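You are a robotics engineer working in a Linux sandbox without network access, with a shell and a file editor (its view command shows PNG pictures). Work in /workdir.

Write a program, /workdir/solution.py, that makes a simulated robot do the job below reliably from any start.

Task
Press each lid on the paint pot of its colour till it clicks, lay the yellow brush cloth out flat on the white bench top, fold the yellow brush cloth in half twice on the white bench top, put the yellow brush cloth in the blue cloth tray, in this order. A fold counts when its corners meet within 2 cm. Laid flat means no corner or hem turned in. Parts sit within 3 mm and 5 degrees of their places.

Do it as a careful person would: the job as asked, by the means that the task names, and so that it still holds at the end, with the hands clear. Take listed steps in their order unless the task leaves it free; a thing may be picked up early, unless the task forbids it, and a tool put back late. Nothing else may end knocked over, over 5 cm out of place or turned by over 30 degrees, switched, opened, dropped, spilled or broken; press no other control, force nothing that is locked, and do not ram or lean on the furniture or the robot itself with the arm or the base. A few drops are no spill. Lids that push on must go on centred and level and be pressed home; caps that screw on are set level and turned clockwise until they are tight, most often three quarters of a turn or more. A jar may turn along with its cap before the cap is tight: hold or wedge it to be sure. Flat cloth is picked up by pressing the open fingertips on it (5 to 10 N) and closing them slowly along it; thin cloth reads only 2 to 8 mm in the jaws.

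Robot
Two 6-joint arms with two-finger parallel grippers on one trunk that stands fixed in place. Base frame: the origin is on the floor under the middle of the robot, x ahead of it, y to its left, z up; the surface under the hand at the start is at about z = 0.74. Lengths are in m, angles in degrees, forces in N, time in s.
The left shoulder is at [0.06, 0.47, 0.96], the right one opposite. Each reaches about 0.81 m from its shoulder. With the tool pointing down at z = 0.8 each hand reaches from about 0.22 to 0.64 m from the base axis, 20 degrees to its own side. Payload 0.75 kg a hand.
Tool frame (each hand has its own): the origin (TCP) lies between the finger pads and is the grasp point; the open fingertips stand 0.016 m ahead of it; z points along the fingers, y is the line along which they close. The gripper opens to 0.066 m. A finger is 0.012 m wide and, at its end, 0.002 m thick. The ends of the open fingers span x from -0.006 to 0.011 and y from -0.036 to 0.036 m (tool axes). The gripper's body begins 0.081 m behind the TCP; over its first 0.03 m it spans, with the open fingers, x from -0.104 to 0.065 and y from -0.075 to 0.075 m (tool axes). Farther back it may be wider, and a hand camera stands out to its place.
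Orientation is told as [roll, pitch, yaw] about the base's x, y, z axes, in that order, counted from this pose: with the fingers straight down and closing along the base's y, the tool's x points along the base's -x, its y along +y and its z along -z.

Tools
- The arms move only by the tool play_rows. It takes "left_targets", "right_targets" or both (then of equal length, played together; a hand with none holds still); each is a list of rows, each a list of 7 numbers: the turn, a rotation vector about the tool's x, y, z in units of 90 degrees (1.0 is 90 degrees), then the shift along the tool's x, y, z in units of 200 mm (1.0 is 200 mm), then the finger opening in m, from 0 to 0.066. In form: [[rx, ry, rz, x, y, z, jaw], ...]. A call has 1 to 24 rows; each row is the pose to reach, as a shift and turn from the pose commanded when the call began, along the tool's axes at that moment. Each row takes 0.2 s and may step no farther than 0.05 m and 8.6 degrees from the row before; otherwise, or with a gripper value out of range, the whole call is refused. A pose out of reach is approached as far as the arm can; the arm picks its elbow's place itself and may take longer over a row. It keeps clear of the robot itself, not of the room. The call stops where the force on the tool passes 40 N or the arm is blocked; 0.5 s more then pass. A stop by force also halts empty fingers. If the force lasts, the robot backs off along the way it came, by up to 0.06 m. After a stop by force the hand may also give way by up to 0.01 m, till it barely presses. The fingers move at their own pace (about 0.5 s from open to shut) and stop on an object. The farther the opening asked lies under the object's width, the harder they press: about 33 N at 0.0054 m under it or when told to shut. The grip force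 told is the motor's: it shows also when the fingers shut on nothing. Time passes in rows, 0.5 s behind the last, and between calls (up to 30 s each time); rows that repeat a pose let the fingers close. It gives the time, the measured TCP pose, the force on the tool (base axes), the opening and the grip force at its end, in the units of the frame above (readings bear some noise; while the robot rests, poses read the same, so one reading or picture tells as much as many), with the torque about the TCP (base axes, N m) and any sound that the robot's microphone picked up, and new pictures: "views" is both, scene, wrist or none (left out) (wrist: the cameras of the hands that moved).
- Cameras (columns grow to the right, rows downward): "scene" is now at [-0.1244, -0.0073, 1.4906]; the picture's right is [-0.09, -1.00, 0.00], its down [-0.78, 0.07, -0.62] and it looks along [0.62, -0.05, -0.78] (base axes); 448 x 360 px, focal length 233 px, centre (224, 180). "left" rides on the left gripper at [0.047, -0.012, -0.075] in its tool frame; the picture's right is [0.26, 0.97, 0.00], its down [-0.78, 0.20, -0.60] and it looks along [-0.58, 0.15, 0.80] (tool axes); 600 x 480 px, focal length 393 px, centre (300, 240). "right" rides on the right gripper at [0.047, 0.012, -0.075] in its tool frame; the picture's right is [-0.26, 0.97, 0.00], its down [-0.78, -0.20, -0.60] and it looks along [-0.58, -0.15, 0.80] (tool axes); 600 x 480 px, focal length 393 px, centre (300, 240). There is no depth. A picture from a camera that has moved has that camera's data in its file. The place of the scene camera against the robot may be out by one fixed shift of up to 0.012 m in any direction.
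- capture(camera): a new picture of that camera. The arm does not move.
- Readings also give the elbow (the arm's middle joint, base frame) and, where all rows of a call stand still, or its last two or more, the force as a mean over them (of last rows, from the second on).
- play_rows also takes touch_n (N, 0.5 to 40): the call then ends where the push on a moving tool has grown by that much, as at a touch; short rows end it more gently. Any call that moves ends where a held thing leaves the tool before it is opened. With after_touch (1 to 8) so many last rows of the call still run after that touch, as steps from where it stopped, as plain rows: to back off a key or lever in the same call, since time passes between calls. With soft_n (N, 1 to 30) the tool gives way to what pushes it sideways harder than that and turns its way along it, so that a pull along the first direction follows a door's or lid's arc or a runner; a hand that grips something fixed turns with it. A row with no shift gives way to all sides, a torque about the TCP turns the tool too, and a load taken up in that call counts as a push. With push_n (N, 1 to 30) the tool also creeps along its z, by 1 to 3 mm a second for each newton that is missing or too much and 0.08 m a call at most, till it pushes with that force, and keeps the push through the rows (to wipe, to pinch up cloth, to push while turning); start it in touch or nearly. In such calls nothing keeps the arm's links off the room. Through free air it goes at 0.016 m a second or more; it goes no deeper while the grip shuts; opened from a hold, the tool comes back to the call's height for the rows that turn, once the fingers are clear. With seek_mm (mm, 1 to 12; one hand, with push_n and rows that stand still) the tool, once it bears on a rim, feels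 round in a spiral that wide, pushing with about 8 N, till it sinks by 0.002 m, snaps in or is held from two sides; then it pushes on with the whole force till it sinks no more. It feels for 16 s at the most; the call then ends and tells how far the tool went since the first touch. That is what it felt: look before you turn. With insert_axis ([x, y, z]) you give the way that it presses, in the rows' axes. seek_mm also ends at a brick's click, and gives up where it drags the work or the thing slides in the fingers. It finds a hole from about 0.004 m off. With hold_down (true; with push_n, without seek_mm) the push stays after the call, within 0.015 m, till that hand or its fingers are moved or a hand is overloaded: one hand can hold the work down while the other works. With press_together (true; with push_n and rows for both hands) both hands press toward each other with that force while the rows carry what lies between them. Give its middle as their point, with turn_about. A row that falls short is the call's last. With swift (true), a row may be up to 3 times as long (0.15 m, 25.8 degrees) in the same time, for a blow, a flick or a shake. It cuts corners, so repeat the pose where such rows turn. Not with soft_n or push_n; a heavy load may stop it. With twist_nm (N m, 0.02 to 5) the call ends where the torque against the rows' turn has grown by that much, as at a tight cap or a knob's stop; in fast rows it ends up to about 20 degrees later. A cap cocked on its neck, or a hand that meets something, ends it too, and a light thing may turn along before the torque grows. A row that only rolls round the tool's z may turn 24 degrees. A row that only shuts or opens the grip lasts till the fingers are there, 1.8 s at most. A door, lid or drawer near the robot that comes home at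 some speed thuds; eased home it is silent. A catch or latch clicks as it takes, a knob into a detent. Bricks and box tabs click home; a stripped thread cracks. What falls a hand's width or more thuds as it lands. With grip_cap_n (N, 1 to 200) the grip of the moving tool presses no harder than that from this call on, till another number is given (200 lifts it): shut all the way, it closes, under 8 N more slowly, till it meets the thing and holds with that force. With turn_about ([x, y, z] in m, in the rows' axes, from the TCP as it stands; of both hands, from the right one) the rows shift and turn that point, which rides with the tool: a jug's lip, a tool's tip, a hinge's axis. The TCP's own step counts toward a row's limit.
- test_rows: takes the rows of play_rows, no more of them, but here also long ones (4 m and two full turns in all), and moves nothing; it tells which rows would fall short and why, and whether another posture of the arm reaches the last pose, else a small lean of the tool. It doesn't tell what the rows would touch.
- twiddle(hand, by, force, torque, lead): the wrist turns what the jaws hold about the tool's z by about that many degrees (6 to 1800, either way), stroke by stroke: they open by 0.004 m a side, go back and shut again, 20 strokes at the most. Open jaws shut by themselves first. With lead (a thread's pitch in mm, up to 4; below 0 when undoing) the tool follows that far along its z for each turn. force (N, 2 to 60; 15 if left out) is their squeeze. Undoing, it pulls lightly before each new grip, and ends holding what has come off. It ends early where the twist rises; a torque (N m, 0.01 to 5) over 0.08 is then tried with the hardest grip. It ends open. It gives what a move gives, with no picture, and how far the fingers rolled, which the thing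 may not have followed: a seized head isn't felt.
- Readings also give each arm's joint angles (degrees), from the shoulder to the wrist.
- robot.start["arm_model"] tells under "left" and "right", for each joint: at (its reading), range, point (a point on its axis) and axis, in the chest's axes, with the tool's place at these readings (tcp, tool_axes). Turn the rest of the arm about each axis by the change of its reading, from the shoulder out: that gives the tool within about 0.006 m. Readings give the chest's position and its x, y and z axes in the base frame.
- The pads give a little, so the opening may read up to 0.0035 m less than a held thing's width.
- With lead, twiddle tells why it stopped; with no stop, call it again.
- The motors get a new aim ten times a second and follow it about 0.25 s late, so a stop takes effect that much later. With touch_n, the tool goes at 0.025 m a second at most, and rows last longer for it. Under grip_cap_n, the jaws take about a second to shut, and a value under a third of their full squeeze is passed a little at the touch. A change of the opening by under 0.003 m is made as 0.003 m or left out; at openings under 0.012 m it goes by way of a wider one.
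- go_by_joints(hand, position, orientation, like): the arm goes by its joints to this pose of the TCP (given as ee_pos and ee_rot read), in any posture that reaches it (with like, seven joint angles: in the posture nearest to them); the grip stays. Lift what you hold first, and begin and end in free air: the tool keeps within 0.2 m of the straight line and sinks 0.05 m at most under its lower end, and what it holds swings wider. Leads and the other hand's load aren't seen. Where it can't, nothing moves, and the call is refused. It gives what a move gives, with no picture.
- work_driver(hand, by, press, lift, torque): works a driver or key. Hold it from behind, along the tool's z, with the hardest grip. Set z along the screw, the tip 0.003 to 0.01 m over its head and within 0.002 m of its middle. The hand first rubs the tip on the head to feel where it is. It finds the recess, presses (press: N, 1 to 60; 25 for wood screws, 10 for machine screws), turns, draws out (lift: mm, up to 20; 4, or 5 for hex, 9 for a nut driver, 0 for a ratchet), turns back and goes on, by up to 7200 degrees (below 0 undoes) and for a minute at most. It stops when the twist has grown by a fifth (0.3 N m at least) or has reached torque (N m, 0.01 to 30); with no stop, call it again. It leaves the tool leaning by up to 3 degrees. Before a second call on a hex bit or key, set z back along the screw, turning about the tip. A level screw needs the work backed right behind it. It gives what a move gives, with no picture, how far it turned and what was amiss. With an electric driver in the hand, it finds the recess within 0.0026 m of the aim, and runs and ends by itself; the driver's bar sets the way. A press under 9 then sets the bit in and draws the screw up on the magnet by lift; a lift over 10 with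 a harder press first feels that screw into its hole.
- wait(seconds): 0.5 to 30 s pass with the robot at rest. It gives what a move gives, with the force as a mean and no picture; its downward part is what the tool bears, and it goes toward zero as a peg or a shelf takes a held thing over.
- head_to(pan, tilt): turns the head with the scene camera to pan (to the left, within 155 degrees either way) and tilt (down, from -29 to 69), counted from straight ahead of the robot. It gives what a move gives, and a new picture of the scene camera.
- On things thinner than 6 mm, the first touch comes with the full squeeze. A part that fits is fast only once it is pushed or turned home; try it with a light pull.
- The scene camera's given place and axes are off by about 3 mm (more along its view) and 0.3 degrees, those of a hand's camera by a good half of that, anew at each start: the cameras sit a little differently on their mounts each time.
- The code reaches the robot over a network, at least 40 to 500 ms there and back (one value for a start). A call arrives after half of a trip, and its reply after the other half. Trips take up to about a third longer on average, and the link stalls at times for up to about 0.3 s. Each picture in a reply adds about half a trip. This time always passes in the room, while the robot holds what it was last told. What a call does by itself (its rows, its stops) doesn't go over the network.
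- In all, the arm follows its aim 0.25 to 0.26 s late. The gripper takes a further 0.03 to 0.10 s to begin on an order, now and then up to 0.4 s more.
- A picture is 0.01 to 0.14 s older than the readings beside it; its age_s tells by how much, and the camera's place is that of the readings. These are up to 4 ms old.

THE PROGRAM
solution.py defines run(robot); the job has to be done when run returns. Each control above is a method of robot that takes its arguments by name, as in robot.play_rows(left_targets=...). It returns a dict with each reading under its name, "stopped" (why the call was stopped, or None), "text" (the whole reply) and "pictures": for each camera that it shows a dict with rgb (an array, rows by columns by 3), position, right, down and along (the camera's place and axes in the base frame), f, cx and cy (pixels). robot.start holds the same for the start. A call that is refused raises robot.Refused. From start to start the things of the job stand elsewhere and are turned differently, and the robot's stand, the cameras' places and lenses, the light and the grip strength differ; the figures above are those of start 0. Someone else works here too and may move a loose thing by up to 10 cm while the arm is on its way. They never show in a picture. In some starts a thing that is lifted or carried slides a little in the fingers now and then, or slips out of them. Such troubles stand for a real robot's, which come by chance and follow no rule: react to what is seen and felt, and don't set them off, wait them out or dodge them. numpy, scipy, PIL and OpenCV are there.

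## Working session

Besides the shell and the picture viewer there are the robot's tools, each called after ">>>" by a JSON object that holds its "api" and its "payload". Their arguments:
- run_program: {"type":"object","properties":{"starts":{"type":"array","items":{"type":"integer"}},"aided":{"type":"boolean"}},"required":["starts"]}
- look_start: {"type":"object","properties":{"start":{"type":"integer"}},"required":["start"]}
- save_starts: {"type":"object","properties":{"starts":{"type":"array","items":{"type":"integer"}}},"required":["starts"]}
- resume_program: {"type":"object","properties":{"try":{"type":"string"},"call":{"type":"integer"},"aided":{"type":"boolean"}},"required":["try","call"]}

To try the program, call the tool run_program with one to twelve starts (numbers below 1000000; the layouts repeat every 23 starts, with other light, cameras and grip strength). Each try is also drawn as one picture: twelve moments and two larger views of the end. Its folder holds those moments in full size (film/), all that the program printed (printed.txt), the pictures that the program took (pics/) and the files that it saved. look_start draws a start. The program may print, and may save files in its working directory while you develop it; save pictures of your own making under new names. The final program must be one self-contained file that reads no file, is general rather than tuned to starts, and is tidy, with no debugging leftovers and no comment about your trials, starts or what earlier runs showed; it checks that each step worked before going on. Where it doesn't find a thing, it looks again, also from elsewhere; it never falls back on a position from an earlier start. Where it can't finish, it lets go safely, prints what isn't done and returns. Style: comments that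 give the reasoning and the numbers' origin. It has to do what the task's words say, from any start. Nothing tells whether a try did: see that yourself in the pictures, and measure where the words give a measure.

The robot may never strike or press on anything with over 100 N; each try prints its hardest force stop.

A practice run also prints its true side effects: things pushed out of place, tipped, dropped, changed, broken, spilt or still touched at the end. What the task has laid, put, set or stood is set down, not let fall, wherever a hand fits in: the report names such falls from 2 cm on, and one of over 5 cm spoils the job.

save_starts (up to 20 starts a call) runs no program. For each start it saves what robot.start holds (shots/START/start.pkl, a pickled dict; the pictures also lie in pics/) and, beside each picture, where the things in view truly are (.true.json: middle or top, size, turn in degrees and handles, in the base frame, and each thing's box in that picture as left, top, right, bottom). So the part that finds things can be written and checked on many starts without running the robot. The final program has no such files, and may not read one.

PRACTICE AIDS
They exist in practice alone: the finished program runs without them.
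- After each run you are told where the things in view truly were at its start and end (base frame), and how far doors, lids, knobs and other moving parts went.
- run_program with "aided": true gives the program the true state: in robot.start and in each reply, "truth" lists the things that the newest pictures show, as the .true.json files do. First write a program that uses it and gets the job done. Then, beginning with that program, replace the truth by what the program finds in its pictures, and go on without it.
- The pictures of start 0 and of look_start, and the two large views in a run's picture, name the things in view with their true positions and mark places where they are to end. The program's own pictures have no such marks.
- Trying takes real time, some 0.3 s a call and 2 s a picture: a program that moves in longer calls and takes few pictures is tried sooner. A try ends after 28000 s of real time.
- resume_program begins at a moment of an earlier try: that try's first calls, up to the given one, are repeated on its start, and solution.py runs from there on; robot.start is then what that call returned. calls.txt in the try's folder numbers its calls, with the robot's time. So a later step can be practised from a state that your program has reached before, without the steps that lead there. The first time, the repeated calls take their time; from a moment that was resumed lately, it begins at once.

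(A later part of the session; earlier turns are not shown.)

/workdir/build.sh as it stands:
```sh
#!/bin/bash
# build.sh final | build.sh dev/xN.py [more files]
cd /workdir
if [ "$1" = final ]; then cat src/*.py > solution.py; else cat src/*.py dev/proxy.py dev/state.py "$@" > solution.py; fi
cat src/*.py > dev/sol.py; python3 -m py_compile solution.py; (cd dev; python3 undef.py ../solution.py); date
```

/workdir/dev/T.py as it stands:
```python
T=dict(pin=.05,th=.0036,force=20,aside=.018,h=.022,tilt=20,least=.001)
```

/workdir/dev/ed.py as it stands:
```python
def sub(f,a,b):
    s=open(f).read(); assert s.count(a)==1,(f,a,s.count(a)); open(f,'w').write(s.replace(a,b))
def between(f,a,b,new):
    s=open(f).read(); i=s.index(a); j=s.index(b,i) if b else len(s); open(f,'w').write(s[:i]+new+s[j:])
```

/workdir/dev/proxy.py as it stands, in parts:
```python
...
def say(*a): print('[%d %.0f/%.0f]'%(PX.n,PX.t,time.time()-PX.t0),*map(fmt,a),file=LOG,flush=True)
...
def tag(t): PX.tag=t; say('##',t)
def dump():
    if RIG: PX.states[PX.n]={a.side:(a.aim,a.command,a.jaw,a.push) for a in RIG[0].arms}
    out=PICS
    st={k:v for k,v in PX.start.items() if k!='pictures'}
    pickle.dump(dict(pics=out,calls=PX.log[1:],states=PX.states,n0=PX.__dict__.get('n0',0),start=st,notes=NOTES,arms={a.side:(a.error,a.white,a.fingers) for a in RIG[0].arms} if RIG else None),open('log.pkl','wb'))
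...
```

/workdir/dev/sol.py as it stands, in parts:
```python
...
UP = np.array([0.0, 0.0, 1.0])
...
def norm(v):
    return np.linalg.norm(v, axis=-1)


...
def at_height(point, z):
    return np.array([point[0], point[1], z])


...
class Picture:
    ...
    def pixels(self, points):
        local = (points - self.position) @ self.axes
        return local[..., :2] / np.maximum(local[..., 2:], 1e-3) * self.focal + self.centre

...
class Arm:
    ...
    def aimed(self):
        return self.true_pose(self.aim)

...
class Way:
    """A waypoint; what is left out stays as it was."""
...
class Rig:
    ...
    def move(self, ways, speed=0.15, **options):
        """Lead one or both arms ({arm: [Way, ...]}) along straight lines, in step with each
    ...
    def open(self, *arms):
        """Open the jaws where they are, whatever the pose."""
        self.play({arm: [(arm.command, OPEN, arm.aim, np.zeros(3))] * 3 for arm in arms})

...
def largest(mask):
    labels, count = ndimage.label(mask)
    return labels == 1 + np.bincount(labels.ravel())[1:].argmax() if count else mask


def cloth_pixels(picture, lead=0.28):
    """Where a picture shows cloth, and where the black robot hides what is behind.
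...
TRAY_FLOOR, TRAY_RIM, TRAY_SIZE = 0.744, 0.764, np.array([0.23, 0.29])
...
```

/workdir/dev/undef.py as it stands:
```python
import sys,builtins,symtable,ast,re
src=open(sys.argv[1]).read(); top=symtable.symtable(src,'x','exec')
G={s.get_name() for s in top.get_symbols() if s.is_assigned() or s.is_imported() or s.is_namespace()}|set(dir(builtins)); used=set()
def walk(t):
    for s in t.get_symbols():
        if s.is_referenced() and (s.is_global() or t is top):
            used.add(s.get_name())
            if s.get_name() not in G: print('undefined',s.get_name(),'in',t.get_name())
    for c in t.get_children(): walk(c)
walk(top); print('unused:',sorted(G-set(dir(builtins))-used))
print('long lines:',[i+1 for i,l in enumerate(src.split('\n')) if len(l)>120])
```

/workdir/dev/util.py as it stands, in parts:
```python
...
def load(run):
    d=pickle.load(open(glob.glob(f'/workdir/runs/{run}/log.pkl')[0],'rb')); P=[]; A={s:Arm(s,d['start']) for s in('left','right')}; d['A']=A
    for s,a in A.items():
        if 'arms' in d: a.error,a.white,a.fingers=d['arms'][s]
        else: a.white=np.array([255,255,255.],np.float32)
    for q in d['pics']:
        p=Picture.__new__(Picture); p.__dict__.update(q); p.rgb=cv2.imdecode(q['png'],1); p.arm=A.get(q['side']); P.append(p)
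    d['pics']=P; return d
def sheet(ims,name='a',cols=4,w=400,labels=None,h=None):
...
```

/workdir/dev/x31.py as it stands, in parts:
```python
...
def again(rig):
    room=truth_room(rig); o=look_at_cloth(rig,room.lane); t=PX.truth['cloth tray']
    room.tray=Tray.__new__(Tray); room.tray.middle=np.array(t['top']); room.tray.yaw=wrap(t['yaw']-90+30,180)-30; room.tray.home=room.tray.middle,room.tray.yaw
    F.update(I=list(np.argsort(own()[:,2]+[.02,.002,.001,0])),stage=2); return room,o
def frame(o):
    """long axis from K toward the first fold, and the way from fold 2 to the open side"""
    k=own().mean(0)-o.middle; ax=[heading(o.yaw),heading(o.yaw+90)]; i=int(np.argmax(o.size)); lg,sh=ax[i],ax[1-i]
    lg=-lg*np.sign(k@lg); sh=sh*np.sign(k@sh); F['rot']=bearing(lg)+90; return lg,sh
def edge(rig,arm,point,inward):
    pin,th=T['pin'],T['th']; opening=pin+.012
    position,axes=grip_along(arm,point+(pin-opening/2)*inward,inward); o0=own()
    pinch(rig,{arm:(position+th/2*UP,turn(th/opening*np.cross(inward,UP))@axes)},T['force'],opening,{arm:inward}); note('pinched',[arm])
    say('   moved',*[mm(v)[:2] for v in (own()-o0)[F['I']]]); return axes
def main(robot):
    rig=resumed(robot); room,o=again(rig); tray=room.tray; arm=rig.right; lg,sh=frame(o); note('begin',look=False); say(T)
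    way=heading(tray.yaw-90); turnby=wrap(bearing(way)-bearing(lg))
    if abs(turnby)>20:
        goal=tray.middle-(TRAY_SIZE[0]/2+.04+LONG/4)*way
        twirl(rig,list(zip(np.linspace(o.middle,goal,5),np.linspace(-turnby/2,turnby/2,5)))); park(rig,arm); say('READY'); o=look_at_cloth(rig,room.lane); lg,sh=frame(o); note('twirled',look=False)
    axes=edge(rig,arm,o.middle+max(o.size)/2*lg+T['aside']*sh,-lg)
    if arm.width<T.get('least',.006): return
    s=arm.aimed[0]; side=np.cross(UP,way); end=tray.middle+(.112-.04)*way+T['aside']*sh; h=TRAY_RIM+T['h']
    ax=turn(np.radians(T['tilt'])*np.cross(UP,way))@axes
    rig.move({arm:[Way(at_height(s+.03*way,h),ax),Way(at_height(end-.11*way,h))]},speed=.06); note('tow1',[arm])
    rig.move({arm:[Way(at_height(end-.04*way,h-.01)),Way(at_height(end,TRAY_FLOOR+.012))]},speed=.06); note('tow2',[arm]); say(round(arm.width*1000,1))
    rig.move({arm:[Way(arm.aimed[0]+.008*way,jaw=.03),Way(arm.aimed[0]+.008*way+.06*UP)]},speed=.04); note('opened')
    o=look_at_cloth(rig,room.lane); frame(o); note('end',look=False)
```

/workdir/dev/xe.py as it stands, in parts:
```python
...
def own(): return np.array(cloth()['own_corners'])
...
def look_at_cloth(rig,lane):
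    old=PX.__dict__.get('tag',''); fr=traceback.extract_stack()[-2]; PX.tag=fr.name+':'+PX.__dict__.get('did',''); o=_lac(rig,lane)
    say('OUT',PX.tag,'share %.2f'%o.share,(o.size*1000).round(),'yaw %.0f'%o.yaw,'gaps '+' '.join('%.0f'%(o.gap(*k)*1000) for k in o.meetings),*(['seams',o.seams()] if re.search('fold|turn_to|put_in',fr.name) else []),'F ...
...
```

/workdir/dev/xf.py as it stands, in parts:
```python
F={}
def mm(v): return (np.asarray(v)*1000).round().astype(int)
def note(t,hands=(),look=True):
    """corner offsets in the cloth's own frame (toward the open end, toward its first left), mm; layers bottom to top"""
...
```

View /workdir/dev/a.png

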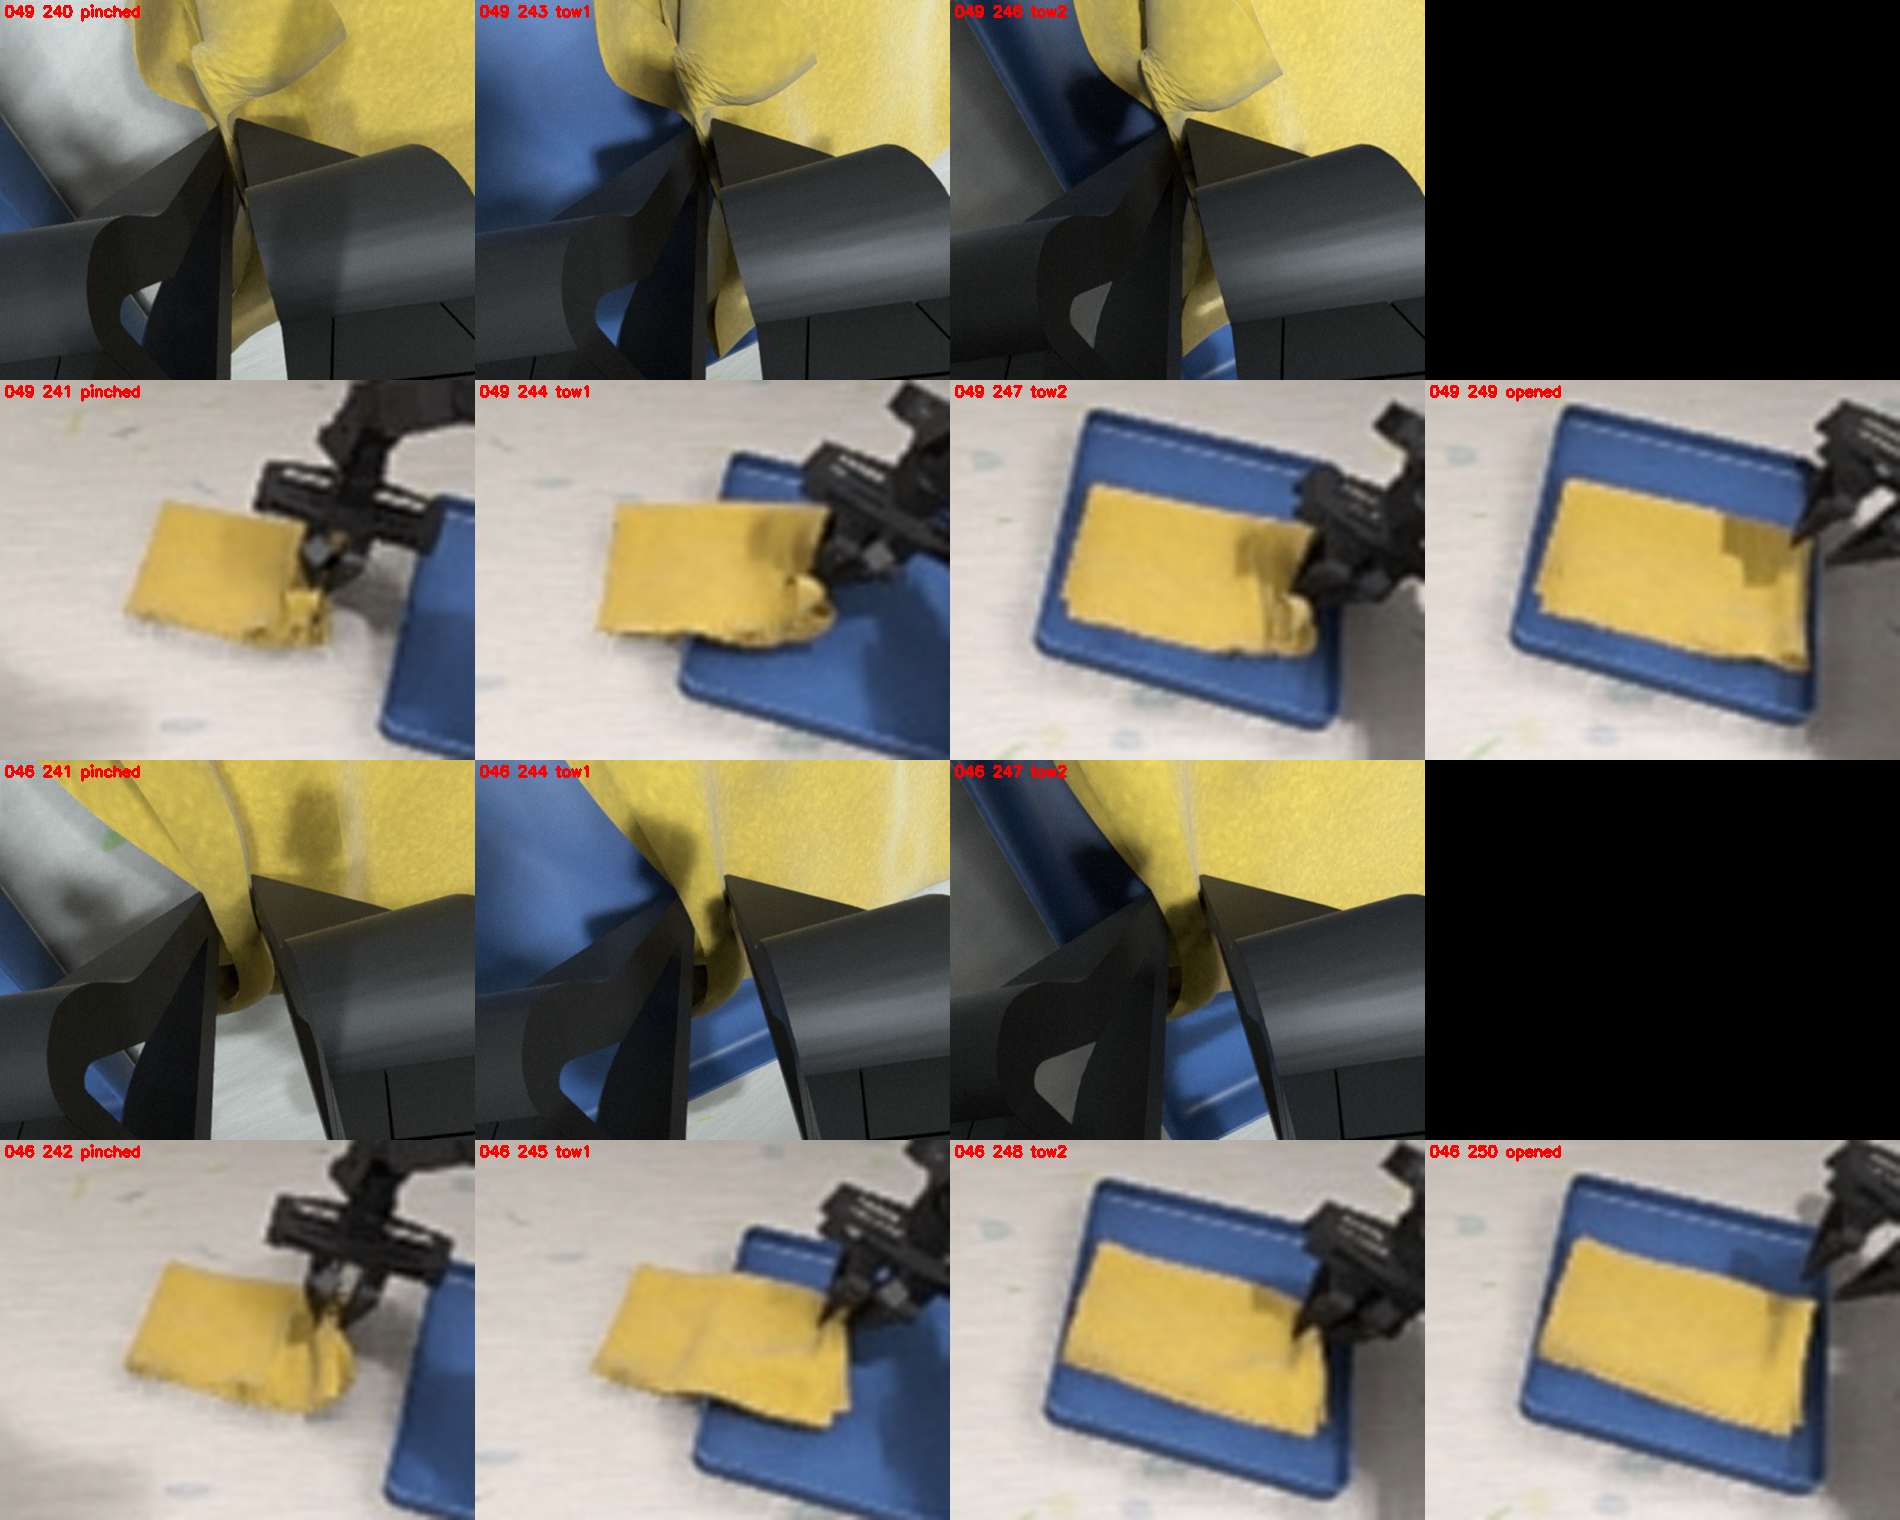

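```bash
cd /workdir && python3 - <<'E'
import sys; sys.path.insert(0,'dev')
from ed import *
sub('dev/x31.py',"opening=pin+.012","opening=pin+T.get('out',.012)")
sub('dev/x31.py',"end=tray.middle+(.112-.04)*way","end=tray.middle+(.112-.04-T.get('less',0))*way")
sub('dev/x31.py',"    o=look_at_cloth(rig,room.lane); frame(o); note('end',look=False)","")
E
echo "T=dict(pin=.068,out=-.008,th=.002,force=20,aside=-.012,h=.022,tilt=20,least=.001,less=.012)" > dev/T.py && ./build.sh dev/trace.py dev/cache.py dev/xe.py dev/xf.py dev/x31.py dev/T.py | grep -v long
```

```text
unused: ['JOB', 'builtins', 'layout', 'os', 'quick_calibrate', 'tag', 'truth_line']
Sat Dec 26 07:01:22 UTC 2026
```

>>> {"api": "resume_program", "payload": {"try": "045_start0", "call": 225, "aided": true}}

```text
start 0: the program ran to its end; ended at 483 s after 27 calls; force stops 0; side effects: none; picture: runs/050_start0/film.png
truly, at the start (base frame, m): paint pot strip middle [0.441, 0.382, 0.765], turned -73.0 degrees; blue pot lid middle [0.354, 0.2, 0.754], turned 95.0 degrees; green pot lid middle [0.365, 0.109, 0.754], turned -119.0 degrees; red pot lid middle [0.316, 0.373, 0.751], turned 53.0 degrees; black pot lid middle [0.347, 0.267, 0.754], turned 95.0 degrees; yellow brush cloth middle [0.495, -0.048, 0.763], its own corners [[0.417, -0.129, 0.741], [0.49, -0.067, 0.741], [0.587, 0.026, 0.747], [0.415, -0.086, 0.757]], 22% lying open; white bench top top [0.6, -0.23, 0.74], turned -90.0 degrees; cloth tray top [0.457, -0.447, 0.744], turned -116.0 degrees; paint pot board middle [0.395, 0.238, 0.744], turned -85.0 degrees
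truly, at the end (base frame, m): paint pot strip middle [0.441, 0.382, 0.765], turned -73.0 degrees; blue pot lid middle [0.354, 0.2, 0.754], turned 95.0 degrees; green pot lid middle [0.365, 0.109, 0.754], turned -119.0 degrees; red pot lid middle [0.316, 0.373, 0.751], turned 53.0 degrees; black pot lid middle [0.347, 0.267, 0.754], turned 95.0 degrees; yellow brush cloth middle [0.438, -0.457, 0.753], its own corners [[0.426, -0.356, 0.758], [0.423, -0.352, 0.753], [0.446, -0.352, 0.779], [0.455, -0.351, 0.778]], 24% lying open; white bench top top [0.6, -0.23, 0.74], turned -90.0 degrees; cloth tray top [0.443, -0.474, 0.744], turned -115.0 degrees; blue cloth tray middle [0.443, -0.474, 0.752], turned -115.0 degrees; paint pot board middle [0.395, 0.238, 0.744], turned -85.0 degrees
```

```bash
cd /workdir && RE="F2|PINCH|moved|pin|Error|SETB" N=170 dev/sm 050 0; cat > dev/v18.py <<'E'
from util import *
import sys
ims=[];lab=[]
for r in sys.argv[1:]:
  d=load(r)
  for p in d['pics']:
        if (p.side,p.tag) in(('right','pinched'),('scene','pinched'),('scene','tow1'),('scene','opened')):
            if p.side=='scene':
                u,v=p.pixels(np.array(p.truth['yellow brush cloth']['centre'])).astype(int); im=np.pad(p.rgb,((99,99),(99,99),(0,0)))[v+99-40:v+99+40,u+99-50:u+99+50]
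            else: im=p.rgb
            ims.append(cv2.resize(im,(400,320),interpolation=cv2.INTER_CUBIC)); lab.append('%s %d %s'%(r[:3],p.n,p.tag))
sheet(ims,'a',4,400,lab)
E
cd dev; python3 v18.py 050_start0
```

```text
== 0
234 446s F2 begin [-1 13] [-2 6] [ 4 11] z [ 1 2 3 14] max 13/17 at [ 521 -132] open 0.27 top 0.76
234 446s {'pin': 0.068, 'out': -0.008, 'th': 0.002, 'force': 20, 'aside': -0.012, 'h': 0.022, 'tilt': 20, 'least': 0.001, 'less': 0.012}
242 469s PINCH edge [11.9]
244 469s F2 pinched [-2 14] [-2 7] [ 5 13] z [ 1 2 3 14] max 14/19 at [ 525 -127] open 0.23 top 0.782
244 469s moved [4 5] [4 6] [4 6] [6 7]
247 474s F2 tow1 [-15 -16] [0 7] [-10 -17] z [ 1 7 5 11] max 27/28 at [ 489 -247] open 0.24 top 0.806
250 478s F2 tow2 [-28 -15] [-8 -7] [-25 -18] z [38 14 40 19] max 32/40 at [ 456 -349] open 0.24 top 0.78
252 483s F2 opened [-29 -14] [-8 -5] [-24 -16] z [38 13 39 18] max 32/41 at [ 455 -351] open 0.24 top 0.78
```

View /workdir/dev/a.png

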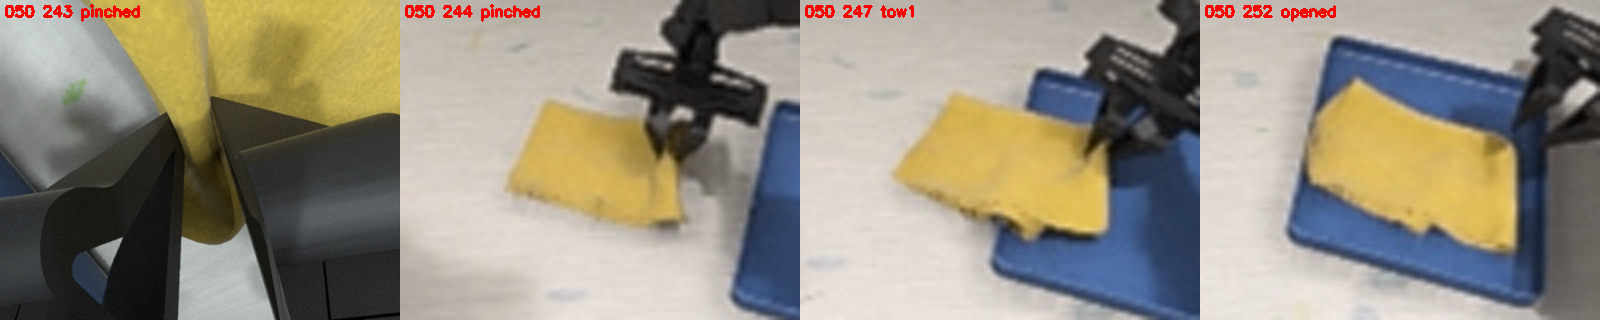

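```bash
cd /workdir && python3 - <<'E'
import sys; sys.path.insert(0,'dev')
from ed import *
between('dev/x31.py',"    rig.move({arm:[Way(at_height(s+.03*way,h),ax)","    rig.move({arm:[Way(arm.aimed[0]+.008*way,jaw=.03)",'''    rig.move({arm:[Way(at_height(s+.0*way,s[2]+.05),ax),Way(at_height(s-.02*way,h))]},speed=.06); note('hung',[arm]); say('tail',mm((own().mean(0)-arm.position)@np.array([way,side,UP]).T))
    rig.move({arm:[Way(at_height(end-.09*way,h))]},speed=.08); note('tow1')
    rig.move({arm:[Way(at_height(end-b*way,TRAY_FLOOR+z)) for b,z in((.08,.12),(.05,.09),(.02,.055),(0,.012))]},speed=.06); note('tow2'); say(round(arm.width*1000,1))
''')
E
tail -8 dev/x31.py | cut -c1-150; echo "T=dict(pin=.068,out=-.008,th=.002,force=20,aside=-.008,h=.14,tilt=20,least=.001,less=.012)" > dev/T.py && ./build.sh dev/trace.py dev/cache.py dev/xe.py dev/xf.py dev/x31.py dev/T.py | grep -v long; sed -i "s/('scene','pinched'),('scene','tow1')/('scene','hung'),('scene','tow1')/" dev/v18.py
```

```text
    if arm.width<T.get('least',.006): return
    s=arm.aimed[0]; side=np.cross(UP,way); end=tray.middle+(.112-.04-T.get('less',0))*way+T['aside']*sh; h=TRAY_RIM+T['h']
    ax=turn(np.radians(T['tilt'])*np.cross(UP,way))@axes
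    rig.move({arm:[Way(at_height(s+.0*way,s[2]+.05),ax),Way(at_height(s-.02*way,h))]},speed=.06); note('hung',[arm]); say('tail',mm((own().mean(0)-arm
    rig.move({arm:[Way(at_height(end-.09*way,h))]},speed=.08); note('tow1')
    rig.move({arm:[Way(at_height(end-b*way,TRAY_FLOOR+z)) for b,z in((.08,.12),(.05,.09),(.02,.055),(0,.012))]},speed=.06); note('tow2'); say(round(ar
    rig.move({arm:[Way(arm.aimed[0]+.008*way,jaw=.03),Way(arm.aimed[0]+.008*way+.06*UP)]},speed=.04); note('opened')

unused: ['JOB', 'builtins', 'layout', 'os', 'quick_calibrate', 'tag', 'truth_line']
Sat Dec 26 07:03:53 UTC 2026
```

>>> {"api": "resume_program", "payload": {"try": "045_start0", "call": 225, "aided": true}}

```text
start 0: the program ran to its end; ended at 484 s after 26 calls; force stops 0; side effects: none; picture: runs/051_start0/film.png
truly, at the start (base frame, m): paint pot strip middle [0.441, 0.382, 0.765], turned -73.0 degrees; blue pot lid middle [0.354, 0.2, 0.754], turned 95.0 degrees; green pot lid middle [0.365, 0.109, 0.754], turned -119.0 degrees; red pot lid middle [0.316, 0.373, 0.751], turned 53.0 degrees; black pot lid middle [0.347, 0.267, 0.754], turned 95.0 degrees; yellow brush cloth middle [0.495, -0.048, 0.763], its own corners [[0.417, -0.129, 0.741], [0.49, -0.067, 0.741], [0.587, 0.026, 0.747], [0.415, -0.086, 0.757]], 22% lying open; white bench top top [0.6, -0.23, 0.74], turned -90.0 degrees; cloth tray top [0.457, -0.447, 0.744], turned -116.0 degrees; paint pot board middle [0.395, 0.238, 0.744], turned -85.0 degrees
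truly, at the end (base frame, m): paint pot strip middle [0.441, 0.382, 0.765], turned -73.0 degrees; blue pot lid middle [0.354, 0.2, 0.754], turned 95.0 degrees; green pot lid middle [0.365, 0.109, 0.754], turned -119.0 degrees; red pot lid middle [0.316, 0.373, 0.751], turned 53.0 degrees; black pot lid middle [0.347, 0.267, 0.754], turned 95.0 degrees; yellow brush cloth middle [0.459, -0.463, 0.76], its own corners [[0.447, -0.381, 0.751], [0.447, -0.385, 0.747], [0.518, -0.347, 0.776], [0.521, -0.351, 0.769]], 21% lying open; white bench top top [0.6, -0.23, 0.74], turned -90.0 degrees; cloth tray top [0.443, -0.474, 0.744], turned -115.0 degrees; blue cloth tray middle [0.443, -0.474, 0.752], turned -115.0 degrees; paint pot board middle [0.395, 0.238, 0.744], turned -85.0 degrees
```

```bash
cd /workdir && RE="F2|PINCH|moved|pin|Error|SETB|tail" N=170 dev/sm 051 0; cd dev; python3 v18.py 051_start0
```

```text
== 0
234 446s F2 begin [-1 13] [-1 6] [ 4 11] z [ 1 2 3 14] max 13/17 at [ 521 -132] open 0.27 top 0.76
234 446s {'pin': 0.068, 'out': -0.008, 'th': 0.002, 'force': 20, 'aside': -0.008, 'h': 0.14, 'tilt': 20, 'least': 0.001, 'less': 0.012}
240 465s PINCH edge [11.9]
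242 465s F2 pinched [-1 14] [-1 6] [ 6 12] z [ 1 2 3 14] max 14/19 at [ 523 -127] open 0.23 top 0.782
242 465s moved [2 5] [3 6] [2 5] [4 6]
245 470s F2 hung [ -9 -39] [-2 6] [ -5 -35] z [1 5 5 4] max 45/45 at [ 526 -188] open 0.14 top 0.92
245 470s tail [ -44 -68 -158]
247 474s F2 tow1 [-45 -66] [-4 7] [-49 -67] z [ 1 6 6 10] max 86/86 at [ 515 -343] open 0.13 top 0.922
249 479s F2 tow2 [-53 -61] [-5 3] [-55 -57] z [28 8 35 12] max 81/85 at [ 520 -350] open 0.2 top 0.792
251 484s F2 opened [-55 -60] [-4 2] [-56 -57] z [29 7 36 11] max 81/86 at [ 521 -351] open 0.21 top 0.791
```

View /workdir/dev/a.png

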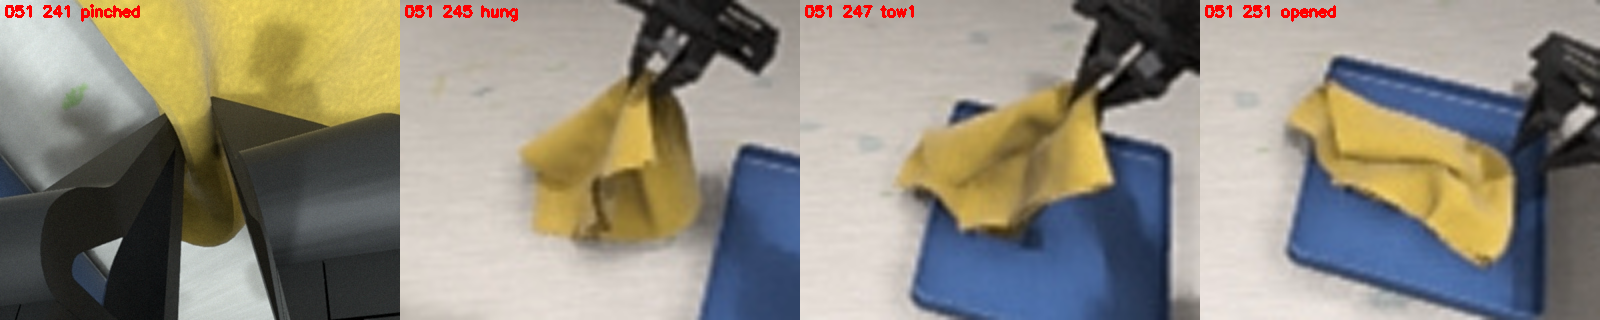

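```bash
cd /workdir && python3 - <<'E'
import sys; sys.path.insert(0,'dev')
from ed import *
between('dev/x31.py',"    rig.move({arm:[Way(at_height(s+.0*way,s[2]+.05),ax)","    rig.move({arm:[Way(arm.aimed[0]+.008*way,jaw=.03)",'''    rim=end-((end-tray.middle)@way+.116)*way; say('to rim',mm((rim-s)@way))
    rig.move({arm:[Way(at_height(rim-.05*way,h),ax),Way(at_height(rim+.01*way,h))]},speed=.06); note('hung',[arm])
    rig.move({arm:[Way(at_height(rim+.06*way,TRAY_RIM+.02)),Way(at_height(rim+.08*way,TRAY_RIM+.02))]},speed=.06); note('tow1')
    rig.move({arm:[Way(at_height(end-.04*way,TRAY_RIM+.01)),Way(at_height(end,TRAY_FLOOR+.012))]},speed=.06); note('tow2'); say(round(arm.width*1000,1))
''')
sub('dev/x31.py',"F.update(I=list(np.argsort(own()[:,2]+[.02,.002,.001,0])),stage=2)","F.update(I=list(np.argsort(own()[:,2]+[.02,.002,.001,0])),stage=2); say(F['I'])")
E
echo "T=dict(pin=.064,out=-.004,th=.002,force=20,aside=0.0,h=.052,tilt=20,least=.001,less=0.0)" > dev/T.py && ./build.sh dev/trace.py dev/cache.py dev/xe.py dev/xf.py dev/x31.py dev/T.py | grep -v long
```

```text
unused: ['JOB', 'builtins', 'layout', 'os', 'quick_calibrate', 'tag', 'truth_line']
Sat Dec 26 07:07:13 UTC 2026
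```

>>> {"api": "resume_program", "payload": {"try": "045_start0", "call": 225, "aided": true}}

```text
start 0: the program ran to its end; ended at 483 s after 27 calls; force stops 0; side effects: none; picture: runs/052_start0/film.png
truly, at the start (base frame, m): paint pot strip middle [0.441, 0.382, 0.765], turned -73.0 degrees; blue pot lid middle [0.354, 0.2, 0.754], turned 95.0 degrees; green pot lid middle [0.365, 0.109, 0.754], turned -119.0 degrees; red pot lid middle [0.316, 0.373, 0.751], turned 53.0 degrees; black pot lid middle [0.347, 0.267, 0.754], turned 95.0 degrees; yellow brush cloth middle [0.495, -0.048, 0.763], its own corners [[0.417, -0.129, 0.741], [0.49, -0.067, 0.741], [0.587, 0.026, 0.747], [0.415, -0.086, 0.757]], 22% lying open; white bench top top [0.6, -0.23, 0.74], turned -90.0 degrees; cloth tray top [0.457, -0.447, 0.744], turned -116.0 degrees; paint pot board middle [0.395, 0.238, 0.744], turned -85.0 degrees
truly, at the end (base frame, m): paint pot strip middle [0.441, 0.382, 0.765], turned -73.0 degrees; blue pot lid middle [0.354, 0.2, 0.754], turned 95.0 degrees; green pot lid middle [0.365, 0.109, 0.754], turned -119.0 degrees; red pot lid middle [0.316, 0.373, 0.751], turned 53.0 degrees; black pot lid middle [0.347, 0.267, 0.754], turned 95.0 degrees; yellow brush cloth middle [0.418, -0.479, 0.751], its own corners [[0.396, -0.364, 0.756], [0.389, -0.362, 0.747], [0.389, -0.366, 0.747], [0.394, -0.367, 0.745]], 25% lying open; white bench top top [0.6, -0.23, 0.74], turned -90.0 degrees; cloth tray top [0.442, -0.474, 0.744], turned -115.0 degrees; blue cloth tray middle [0.442, -0.474, 0.752], turned -115.0 degrees; paint pot board middle [0.395, 0.238, 0.744], turned -85.0 degrees
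```

```bash
cd /workdir && RE="F2|PINCH|moved|pin|Error|SETB|rim|\] \[" N=170 dev/sm 052 0; cd dev; python3 v18.py 052_start0
```

```text
== 0
234 446s [3, 1, 2, 0]
234 446s F2 begin [-1 13] [-1 6] [ 4 10] z [ 1 2 3 14] max 13/17 at [ 521 -132] open 0.27 top 0.76
234 446s {'pin': 0.064, 'out': -0.004, 'th': 0.002, 'force': 20, 'aside': 0.0, 'h': 0.052, 'tilt': 20, 'least': 0.001, 'less': 0.0}
241 467s PINCH edge [7]
243 467s F2 pinched [-1 14] [-1 6] [ 5 11] z [ 1 2 3 14] max 14/18 at [ 519 -132] open 0.23 top 0.787
243 467s moved [-2 0] [-2 1] [-2 0] [-1 0]
243 467s to rim 96
246 472s F2 hung [-2 13] [-3 6] [ 4 13] z [ 1 2 3 14] max 13/19 at [ 452 -247] open 0.2 top 0.845
248 475s F2 tow1 [-3 12] [-3 4] [ 3 12] z [1 5 3 9] max 13/15 at [ 433 -284] open 0.23 top 0.812
250 479s F2 tow2 [-6 4] [-4 -1] [1 4] z [ 5 7 7 16] max 7/12 at [ 394 -367] open 0.24 top 0.783
252 483s F2 opened [-7 3] [-5 -1] [1 4] z [ 5 7 7 16] max 7/12 at [ 394 -367] open 0.25 top 0.784
```

View /workdir/dev/a.png

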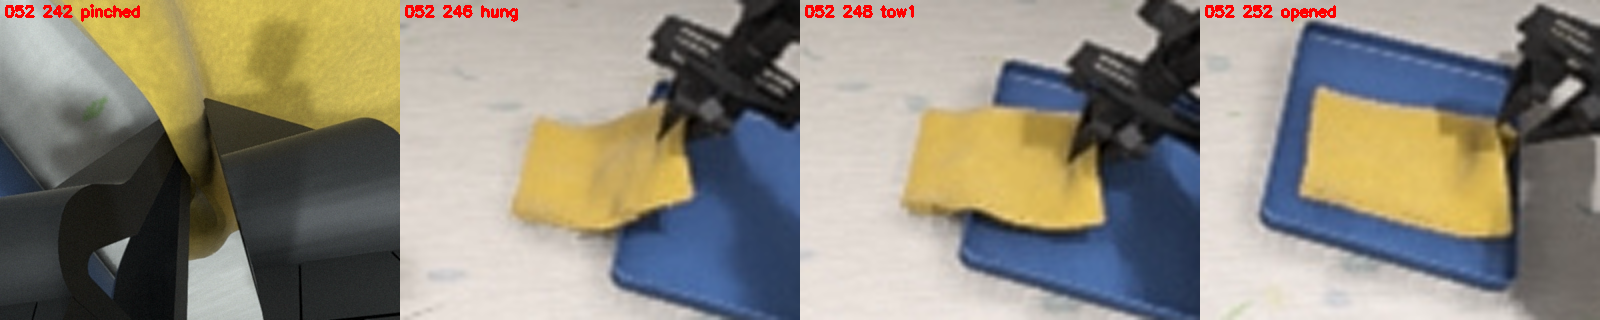

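```bash
cd /workdir
cp -r src dev/src_ctx17a; RE="F1 fold_first|F2 fold_second" N=120 dev/sm 047 1 2 3 4 5 8 11 12 14 15 20 21 | grep -v "==" | cut -d' ' -f3-
cd dev && cat > h1.py <<'E'
from util import *
import sol,sys,pickle
from sol import *
R=[]
for r in sys.argv[1:]:
  import glob
  for f in sorted(glob.glob('../runs/%s_start*'%r)):
    d=load(f.split('/')[-1])
    for p in d['pics']:
        if p.tag.startswith('hanging') and p.side=='scene':
            o=np.array(p.truth['yellow brush cloth']['own_corners']); 
            m=largest(cloth_pixels(p)[0]).astype(np.float32)
            zs=np.arange(.80,1.2,.01); ys=np.arange(-.36,.2,.002); Y,Z=np.meshgrid(ys,zs)
            c=cv2.remap(m,p.pixels(np.dstack([np.full_like(Y,.4),Y,Z])).astype(np.float32),None,cv2.INTER_LINEAR)
            k=np.argsort(-o[:,2]); R.append((f[-7:],p.n,p.tag,o,c,norm(o[k[2]]-o[k[3]]),norm(o[k[0]]-o[k[1]])))
pickle.dump(R,open('h1.pk','wb'))
for r in sorted(R,key=lambda r:-r[5]): print(r[0],r[1],'bot %.0f top %.0f'%(r[5]*1000,r[6]*1000),'z',np.sort(r[3][:,2]*1000).astype(int)[:2],' '.join('%3d'%(w*2) for w in r[4].sum(1)[4:36:2]))
E
python3 h1.py 047 | head -40
```

```text
F1 fold_first L [-12 6] R [-4 14] z [2 3 9 3] max 15/16 base 293 open 0.52 top 0.758
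F2 fold_second [-11 6] [-9 5] [ 1 -3] z [1 4 5 3] max 15/15 at [ 579 -117] open 0.27 top 0.765
F1 fold_first L [2 2] R [-10 1] z [ 5 7 15 1] max 10/17 base 289 open 0.51 top 0.758
F1 fold_first L [-7 4] R [-4 12] z [ 5 7 10 1] max 13/16 base 297 open 0.51 top 0.759
F2 fold_second [-7 5] [-3 5] [ 3 -4] z [1 2 3 7] max 13/14 at [ 581 -129] open 0.27 top 0.769
F1 fold_first L [-13 4] R [-4 12] z [ 1 13 12 1] max 14/18 base 292 open 0.52 top 0.756
F2 fold_second [-10 5] [-2 4] [ 4 -3] z [1 5 5 8] max 16/16 at [ 570 -107] open 0.27 top 0.763
F1 fold_first L [-4 -9] R [0 1] z [ 4 14 12 10] max 10/14 base 295 open 0.51 top 0.754
F2 fold_second [ 0 -6] [-8 5] [-5 -5] z [2 3 3 7] max 13/13 at [ 580 -115] open 0.27 top 0.765
F1 fold_first L [-3 7] R [-2 16] z [ 1 11 17 1] max 16/23 base 291 open 0.51 top 0.757
F2 fold_second [-2 7] [0 4] [ 4 -16] z [1 4 5 7] max 24/25 at [ 575 -112] open 0.27 top 0.759
F1 fold_first L [ 14 -23] R [15 27] z [ 1 19 1 2] max 31/32 base 295 open 0.49 top 0.768
F1 fold_first L [-5 2] R [2 9] z [ 1 10 10 1] max 9/13 base 296 open 0.5 top 0.754
F2 fold_second [-5 2] [-4 1] [ -5 -11] z [ 1 3 5 19] max 13/21 at [ 577 -107] open 0.27 top 0.766
F1 fold_first L [-6 2] R [-3 10] z [ 3 10 17 3] max 10/17 base 295 open 0.5 top 0.757
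F2 fold_second [-5 2] [1 3] [-2 -4] z [ 1 2 2 13] max 8/13 at [ 572 -105] open 0.26 top 0.767
start14 236 bot 350 top 267 z [ 919 1033]   0   0   0   0   0   3  59 116 161 192 280 337 331 321 309 299
_start2 585 bot 292 top 272 z [833 835] 295 298 295 297 295 296 292 292 293 293 293 293 297 296 295 296
_start3 402 bot 292 top 257 z [820 835] 235 286 290 289 286 287 284 284 284 283 280 279 278 276 275 270
_start1 365 bot 291 top 266 z [823 849] 112 279 292 286 286 286 286 286 284 282 284 286 283 284 285 285
_start8 407 bot 291 top 267 z [833 845]  64 283 291 290 288 286 284 288 285 283 283 285 284 283 284 286
_start5 375 bot 290 top 244 z [832 843] 270 287 289 291 292 287 286 287 284 286 287 283 282 280 275 276
_start5 234 bot 290 top 266 z [836 861]  70 188 254 285 288 288 288 288 286 289 289 287 287 285 286 284
_start1 629 bot 289 top 274 z [821 839]   0 124 255 267 267 266 265 264 263 269 268 266 265 268 266 265
start21 457 bot 289 top 257 z [838 839]   0 227 271 273 267 265 267 260 261 258 259 255 256 258 258 261
start21 526 bot 289 top 270 z [836 856]   0 228 278 285 283 285 285 285 283 284 283 284 286 283 287 285
_start8 338 bot 288 top 256 z [839 862]   0  17 180 267 272 270 268 268 268 265 262 263 263 260 257 256
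start15 222 bot 288 top 268 z [835 856]   0  71 232 279 284 282 279 281 280 278 279 282 284 284 286 287
start21 409 bot 288 top 268 z [838 878]   0  59 207 289 289 289 285 282 278 279 279 281 281 279 279 282
_start4 403 bot 285 top 292 z [836 864]   4  90 279 283 285 280 276 273 271 269 268 266 269 266 269 269
start21 330 bot 280 top 262 z [835 839]   4 209 254 261 262 267 268 272 271 271 274 273 272 274 273 277
start15 154 bot 279 top 265 z [834 871]   0   5 203 273 272 270 272 271 271 268 269 271 274 270 268 269
start11 256 bot 278 top 258 z [844 855]   0 158 279 290 291 284 285 282 283 284 283 281 283 285 283 281
_start2 86 bot 277 top 261 z [840 852] 291 293 295 294 293 290 291 292 290 290 291 292 294 293 295 297
_start4 559 bot 275 top 259 z [836 856]   0  61 226 244 247 248 248 256 256 260 257 257 256 255 254 259
start20 496 bot 274 top 279 z [838 839] 242 267 270 271 270 268 266 267 269 269 270 272 272 273 274 277
_start5 282 bot 274 top 265 z [833 883]   0   4 175 216 243 255 256 258 253 253 253 251 250 247 246 248
start15 530 bot 272 top 255 z [841 853]   9 252 279 277 280 282 282 280 281 281 282 281 285 287 286 287
start11 623 bot 267 top 265 z [842 865]   0 115 251 262 261 262 265 265 263 265 267 270 273 271 275 276
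start12 527 bot 262 top 245 z [835 860]  39 254 276 278 279 281 278 278 278 278 280 281 278 281 278 278
start11 211 bot 251 top 271 z [842 881]   0  93 159 189 204 215 234 243 240 238 237 236 242 243 246 252
_start1 157 bot 247 top 256 z [837 839]  21 206 227 234 234 229 229 235 238 239 246 248 253 256 257 262
_start5 167 bot 233 top 262 z [831 887] 181 195 202 209 214 218 223 226 233 234 244 248 253 256 258 261
_start2 469 bot 231 top 262 z [840 913]   0  26 154 211 222 234 243 246 245 253 253 254 255 257 259 260
_start4 654 bot 223 top 253 z [ 927 1115]   0   0   0   0   0   0   0  10  40  72  78  84  79  88 132 183
start14 541 bot 221 top 257 z [834 910]   0   0  39  91 185 204 207 209 212 215 212 214 215 219 216 219
_start2 307 bot 221 top 279 z [836 871] 103 196 221 229 232 235 239 241 245 247 248 253 256 257 260 259
start20 429 bot 216 top 264 z [832 884] 151 186 212 216 218 224 230 234 235 240 241 245 251 252 257 260
_start4 356 bot 213 top 264 z [831 923]   0   0   0  48  74 114 175 188 190 191 194 196 192 194 196 196
start14 430 bot 208 top 260 z [845 915]   0   0   0  37 104 164 195 211 208 212 215 219 218 222 224 224
_start5 80 bot 207 top 244 z [ 888 1070]   0   0   0   0   0  46  63  72  83  94 137 145 157 169 175 184
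_start3 314 bot 206 top 257 z [839 899]   0   0  88 119 140 199 201 203 206 208 213 215 217 221 224 228
start14 361 bot 206 top 244 z [847 891]   0   0 144 194 203 203 203 212 216 219 224 230 234 237 241 246
start12 202 bot 198 top 264 z [837 887]   0  63 157 186 196 201 206 213 218 221 224 228 235 237 242 246
start11 535 bot 194 top 223 z [ 868 1049]   0   0   0   0  37  53  58  67  76  86 119 134 150 158 162 168
_start4 471 bot 192 top 205 z [ 878 1048]   0   0   0   0   6  28  35  38  45  56  73 117 129 143 156 166
```

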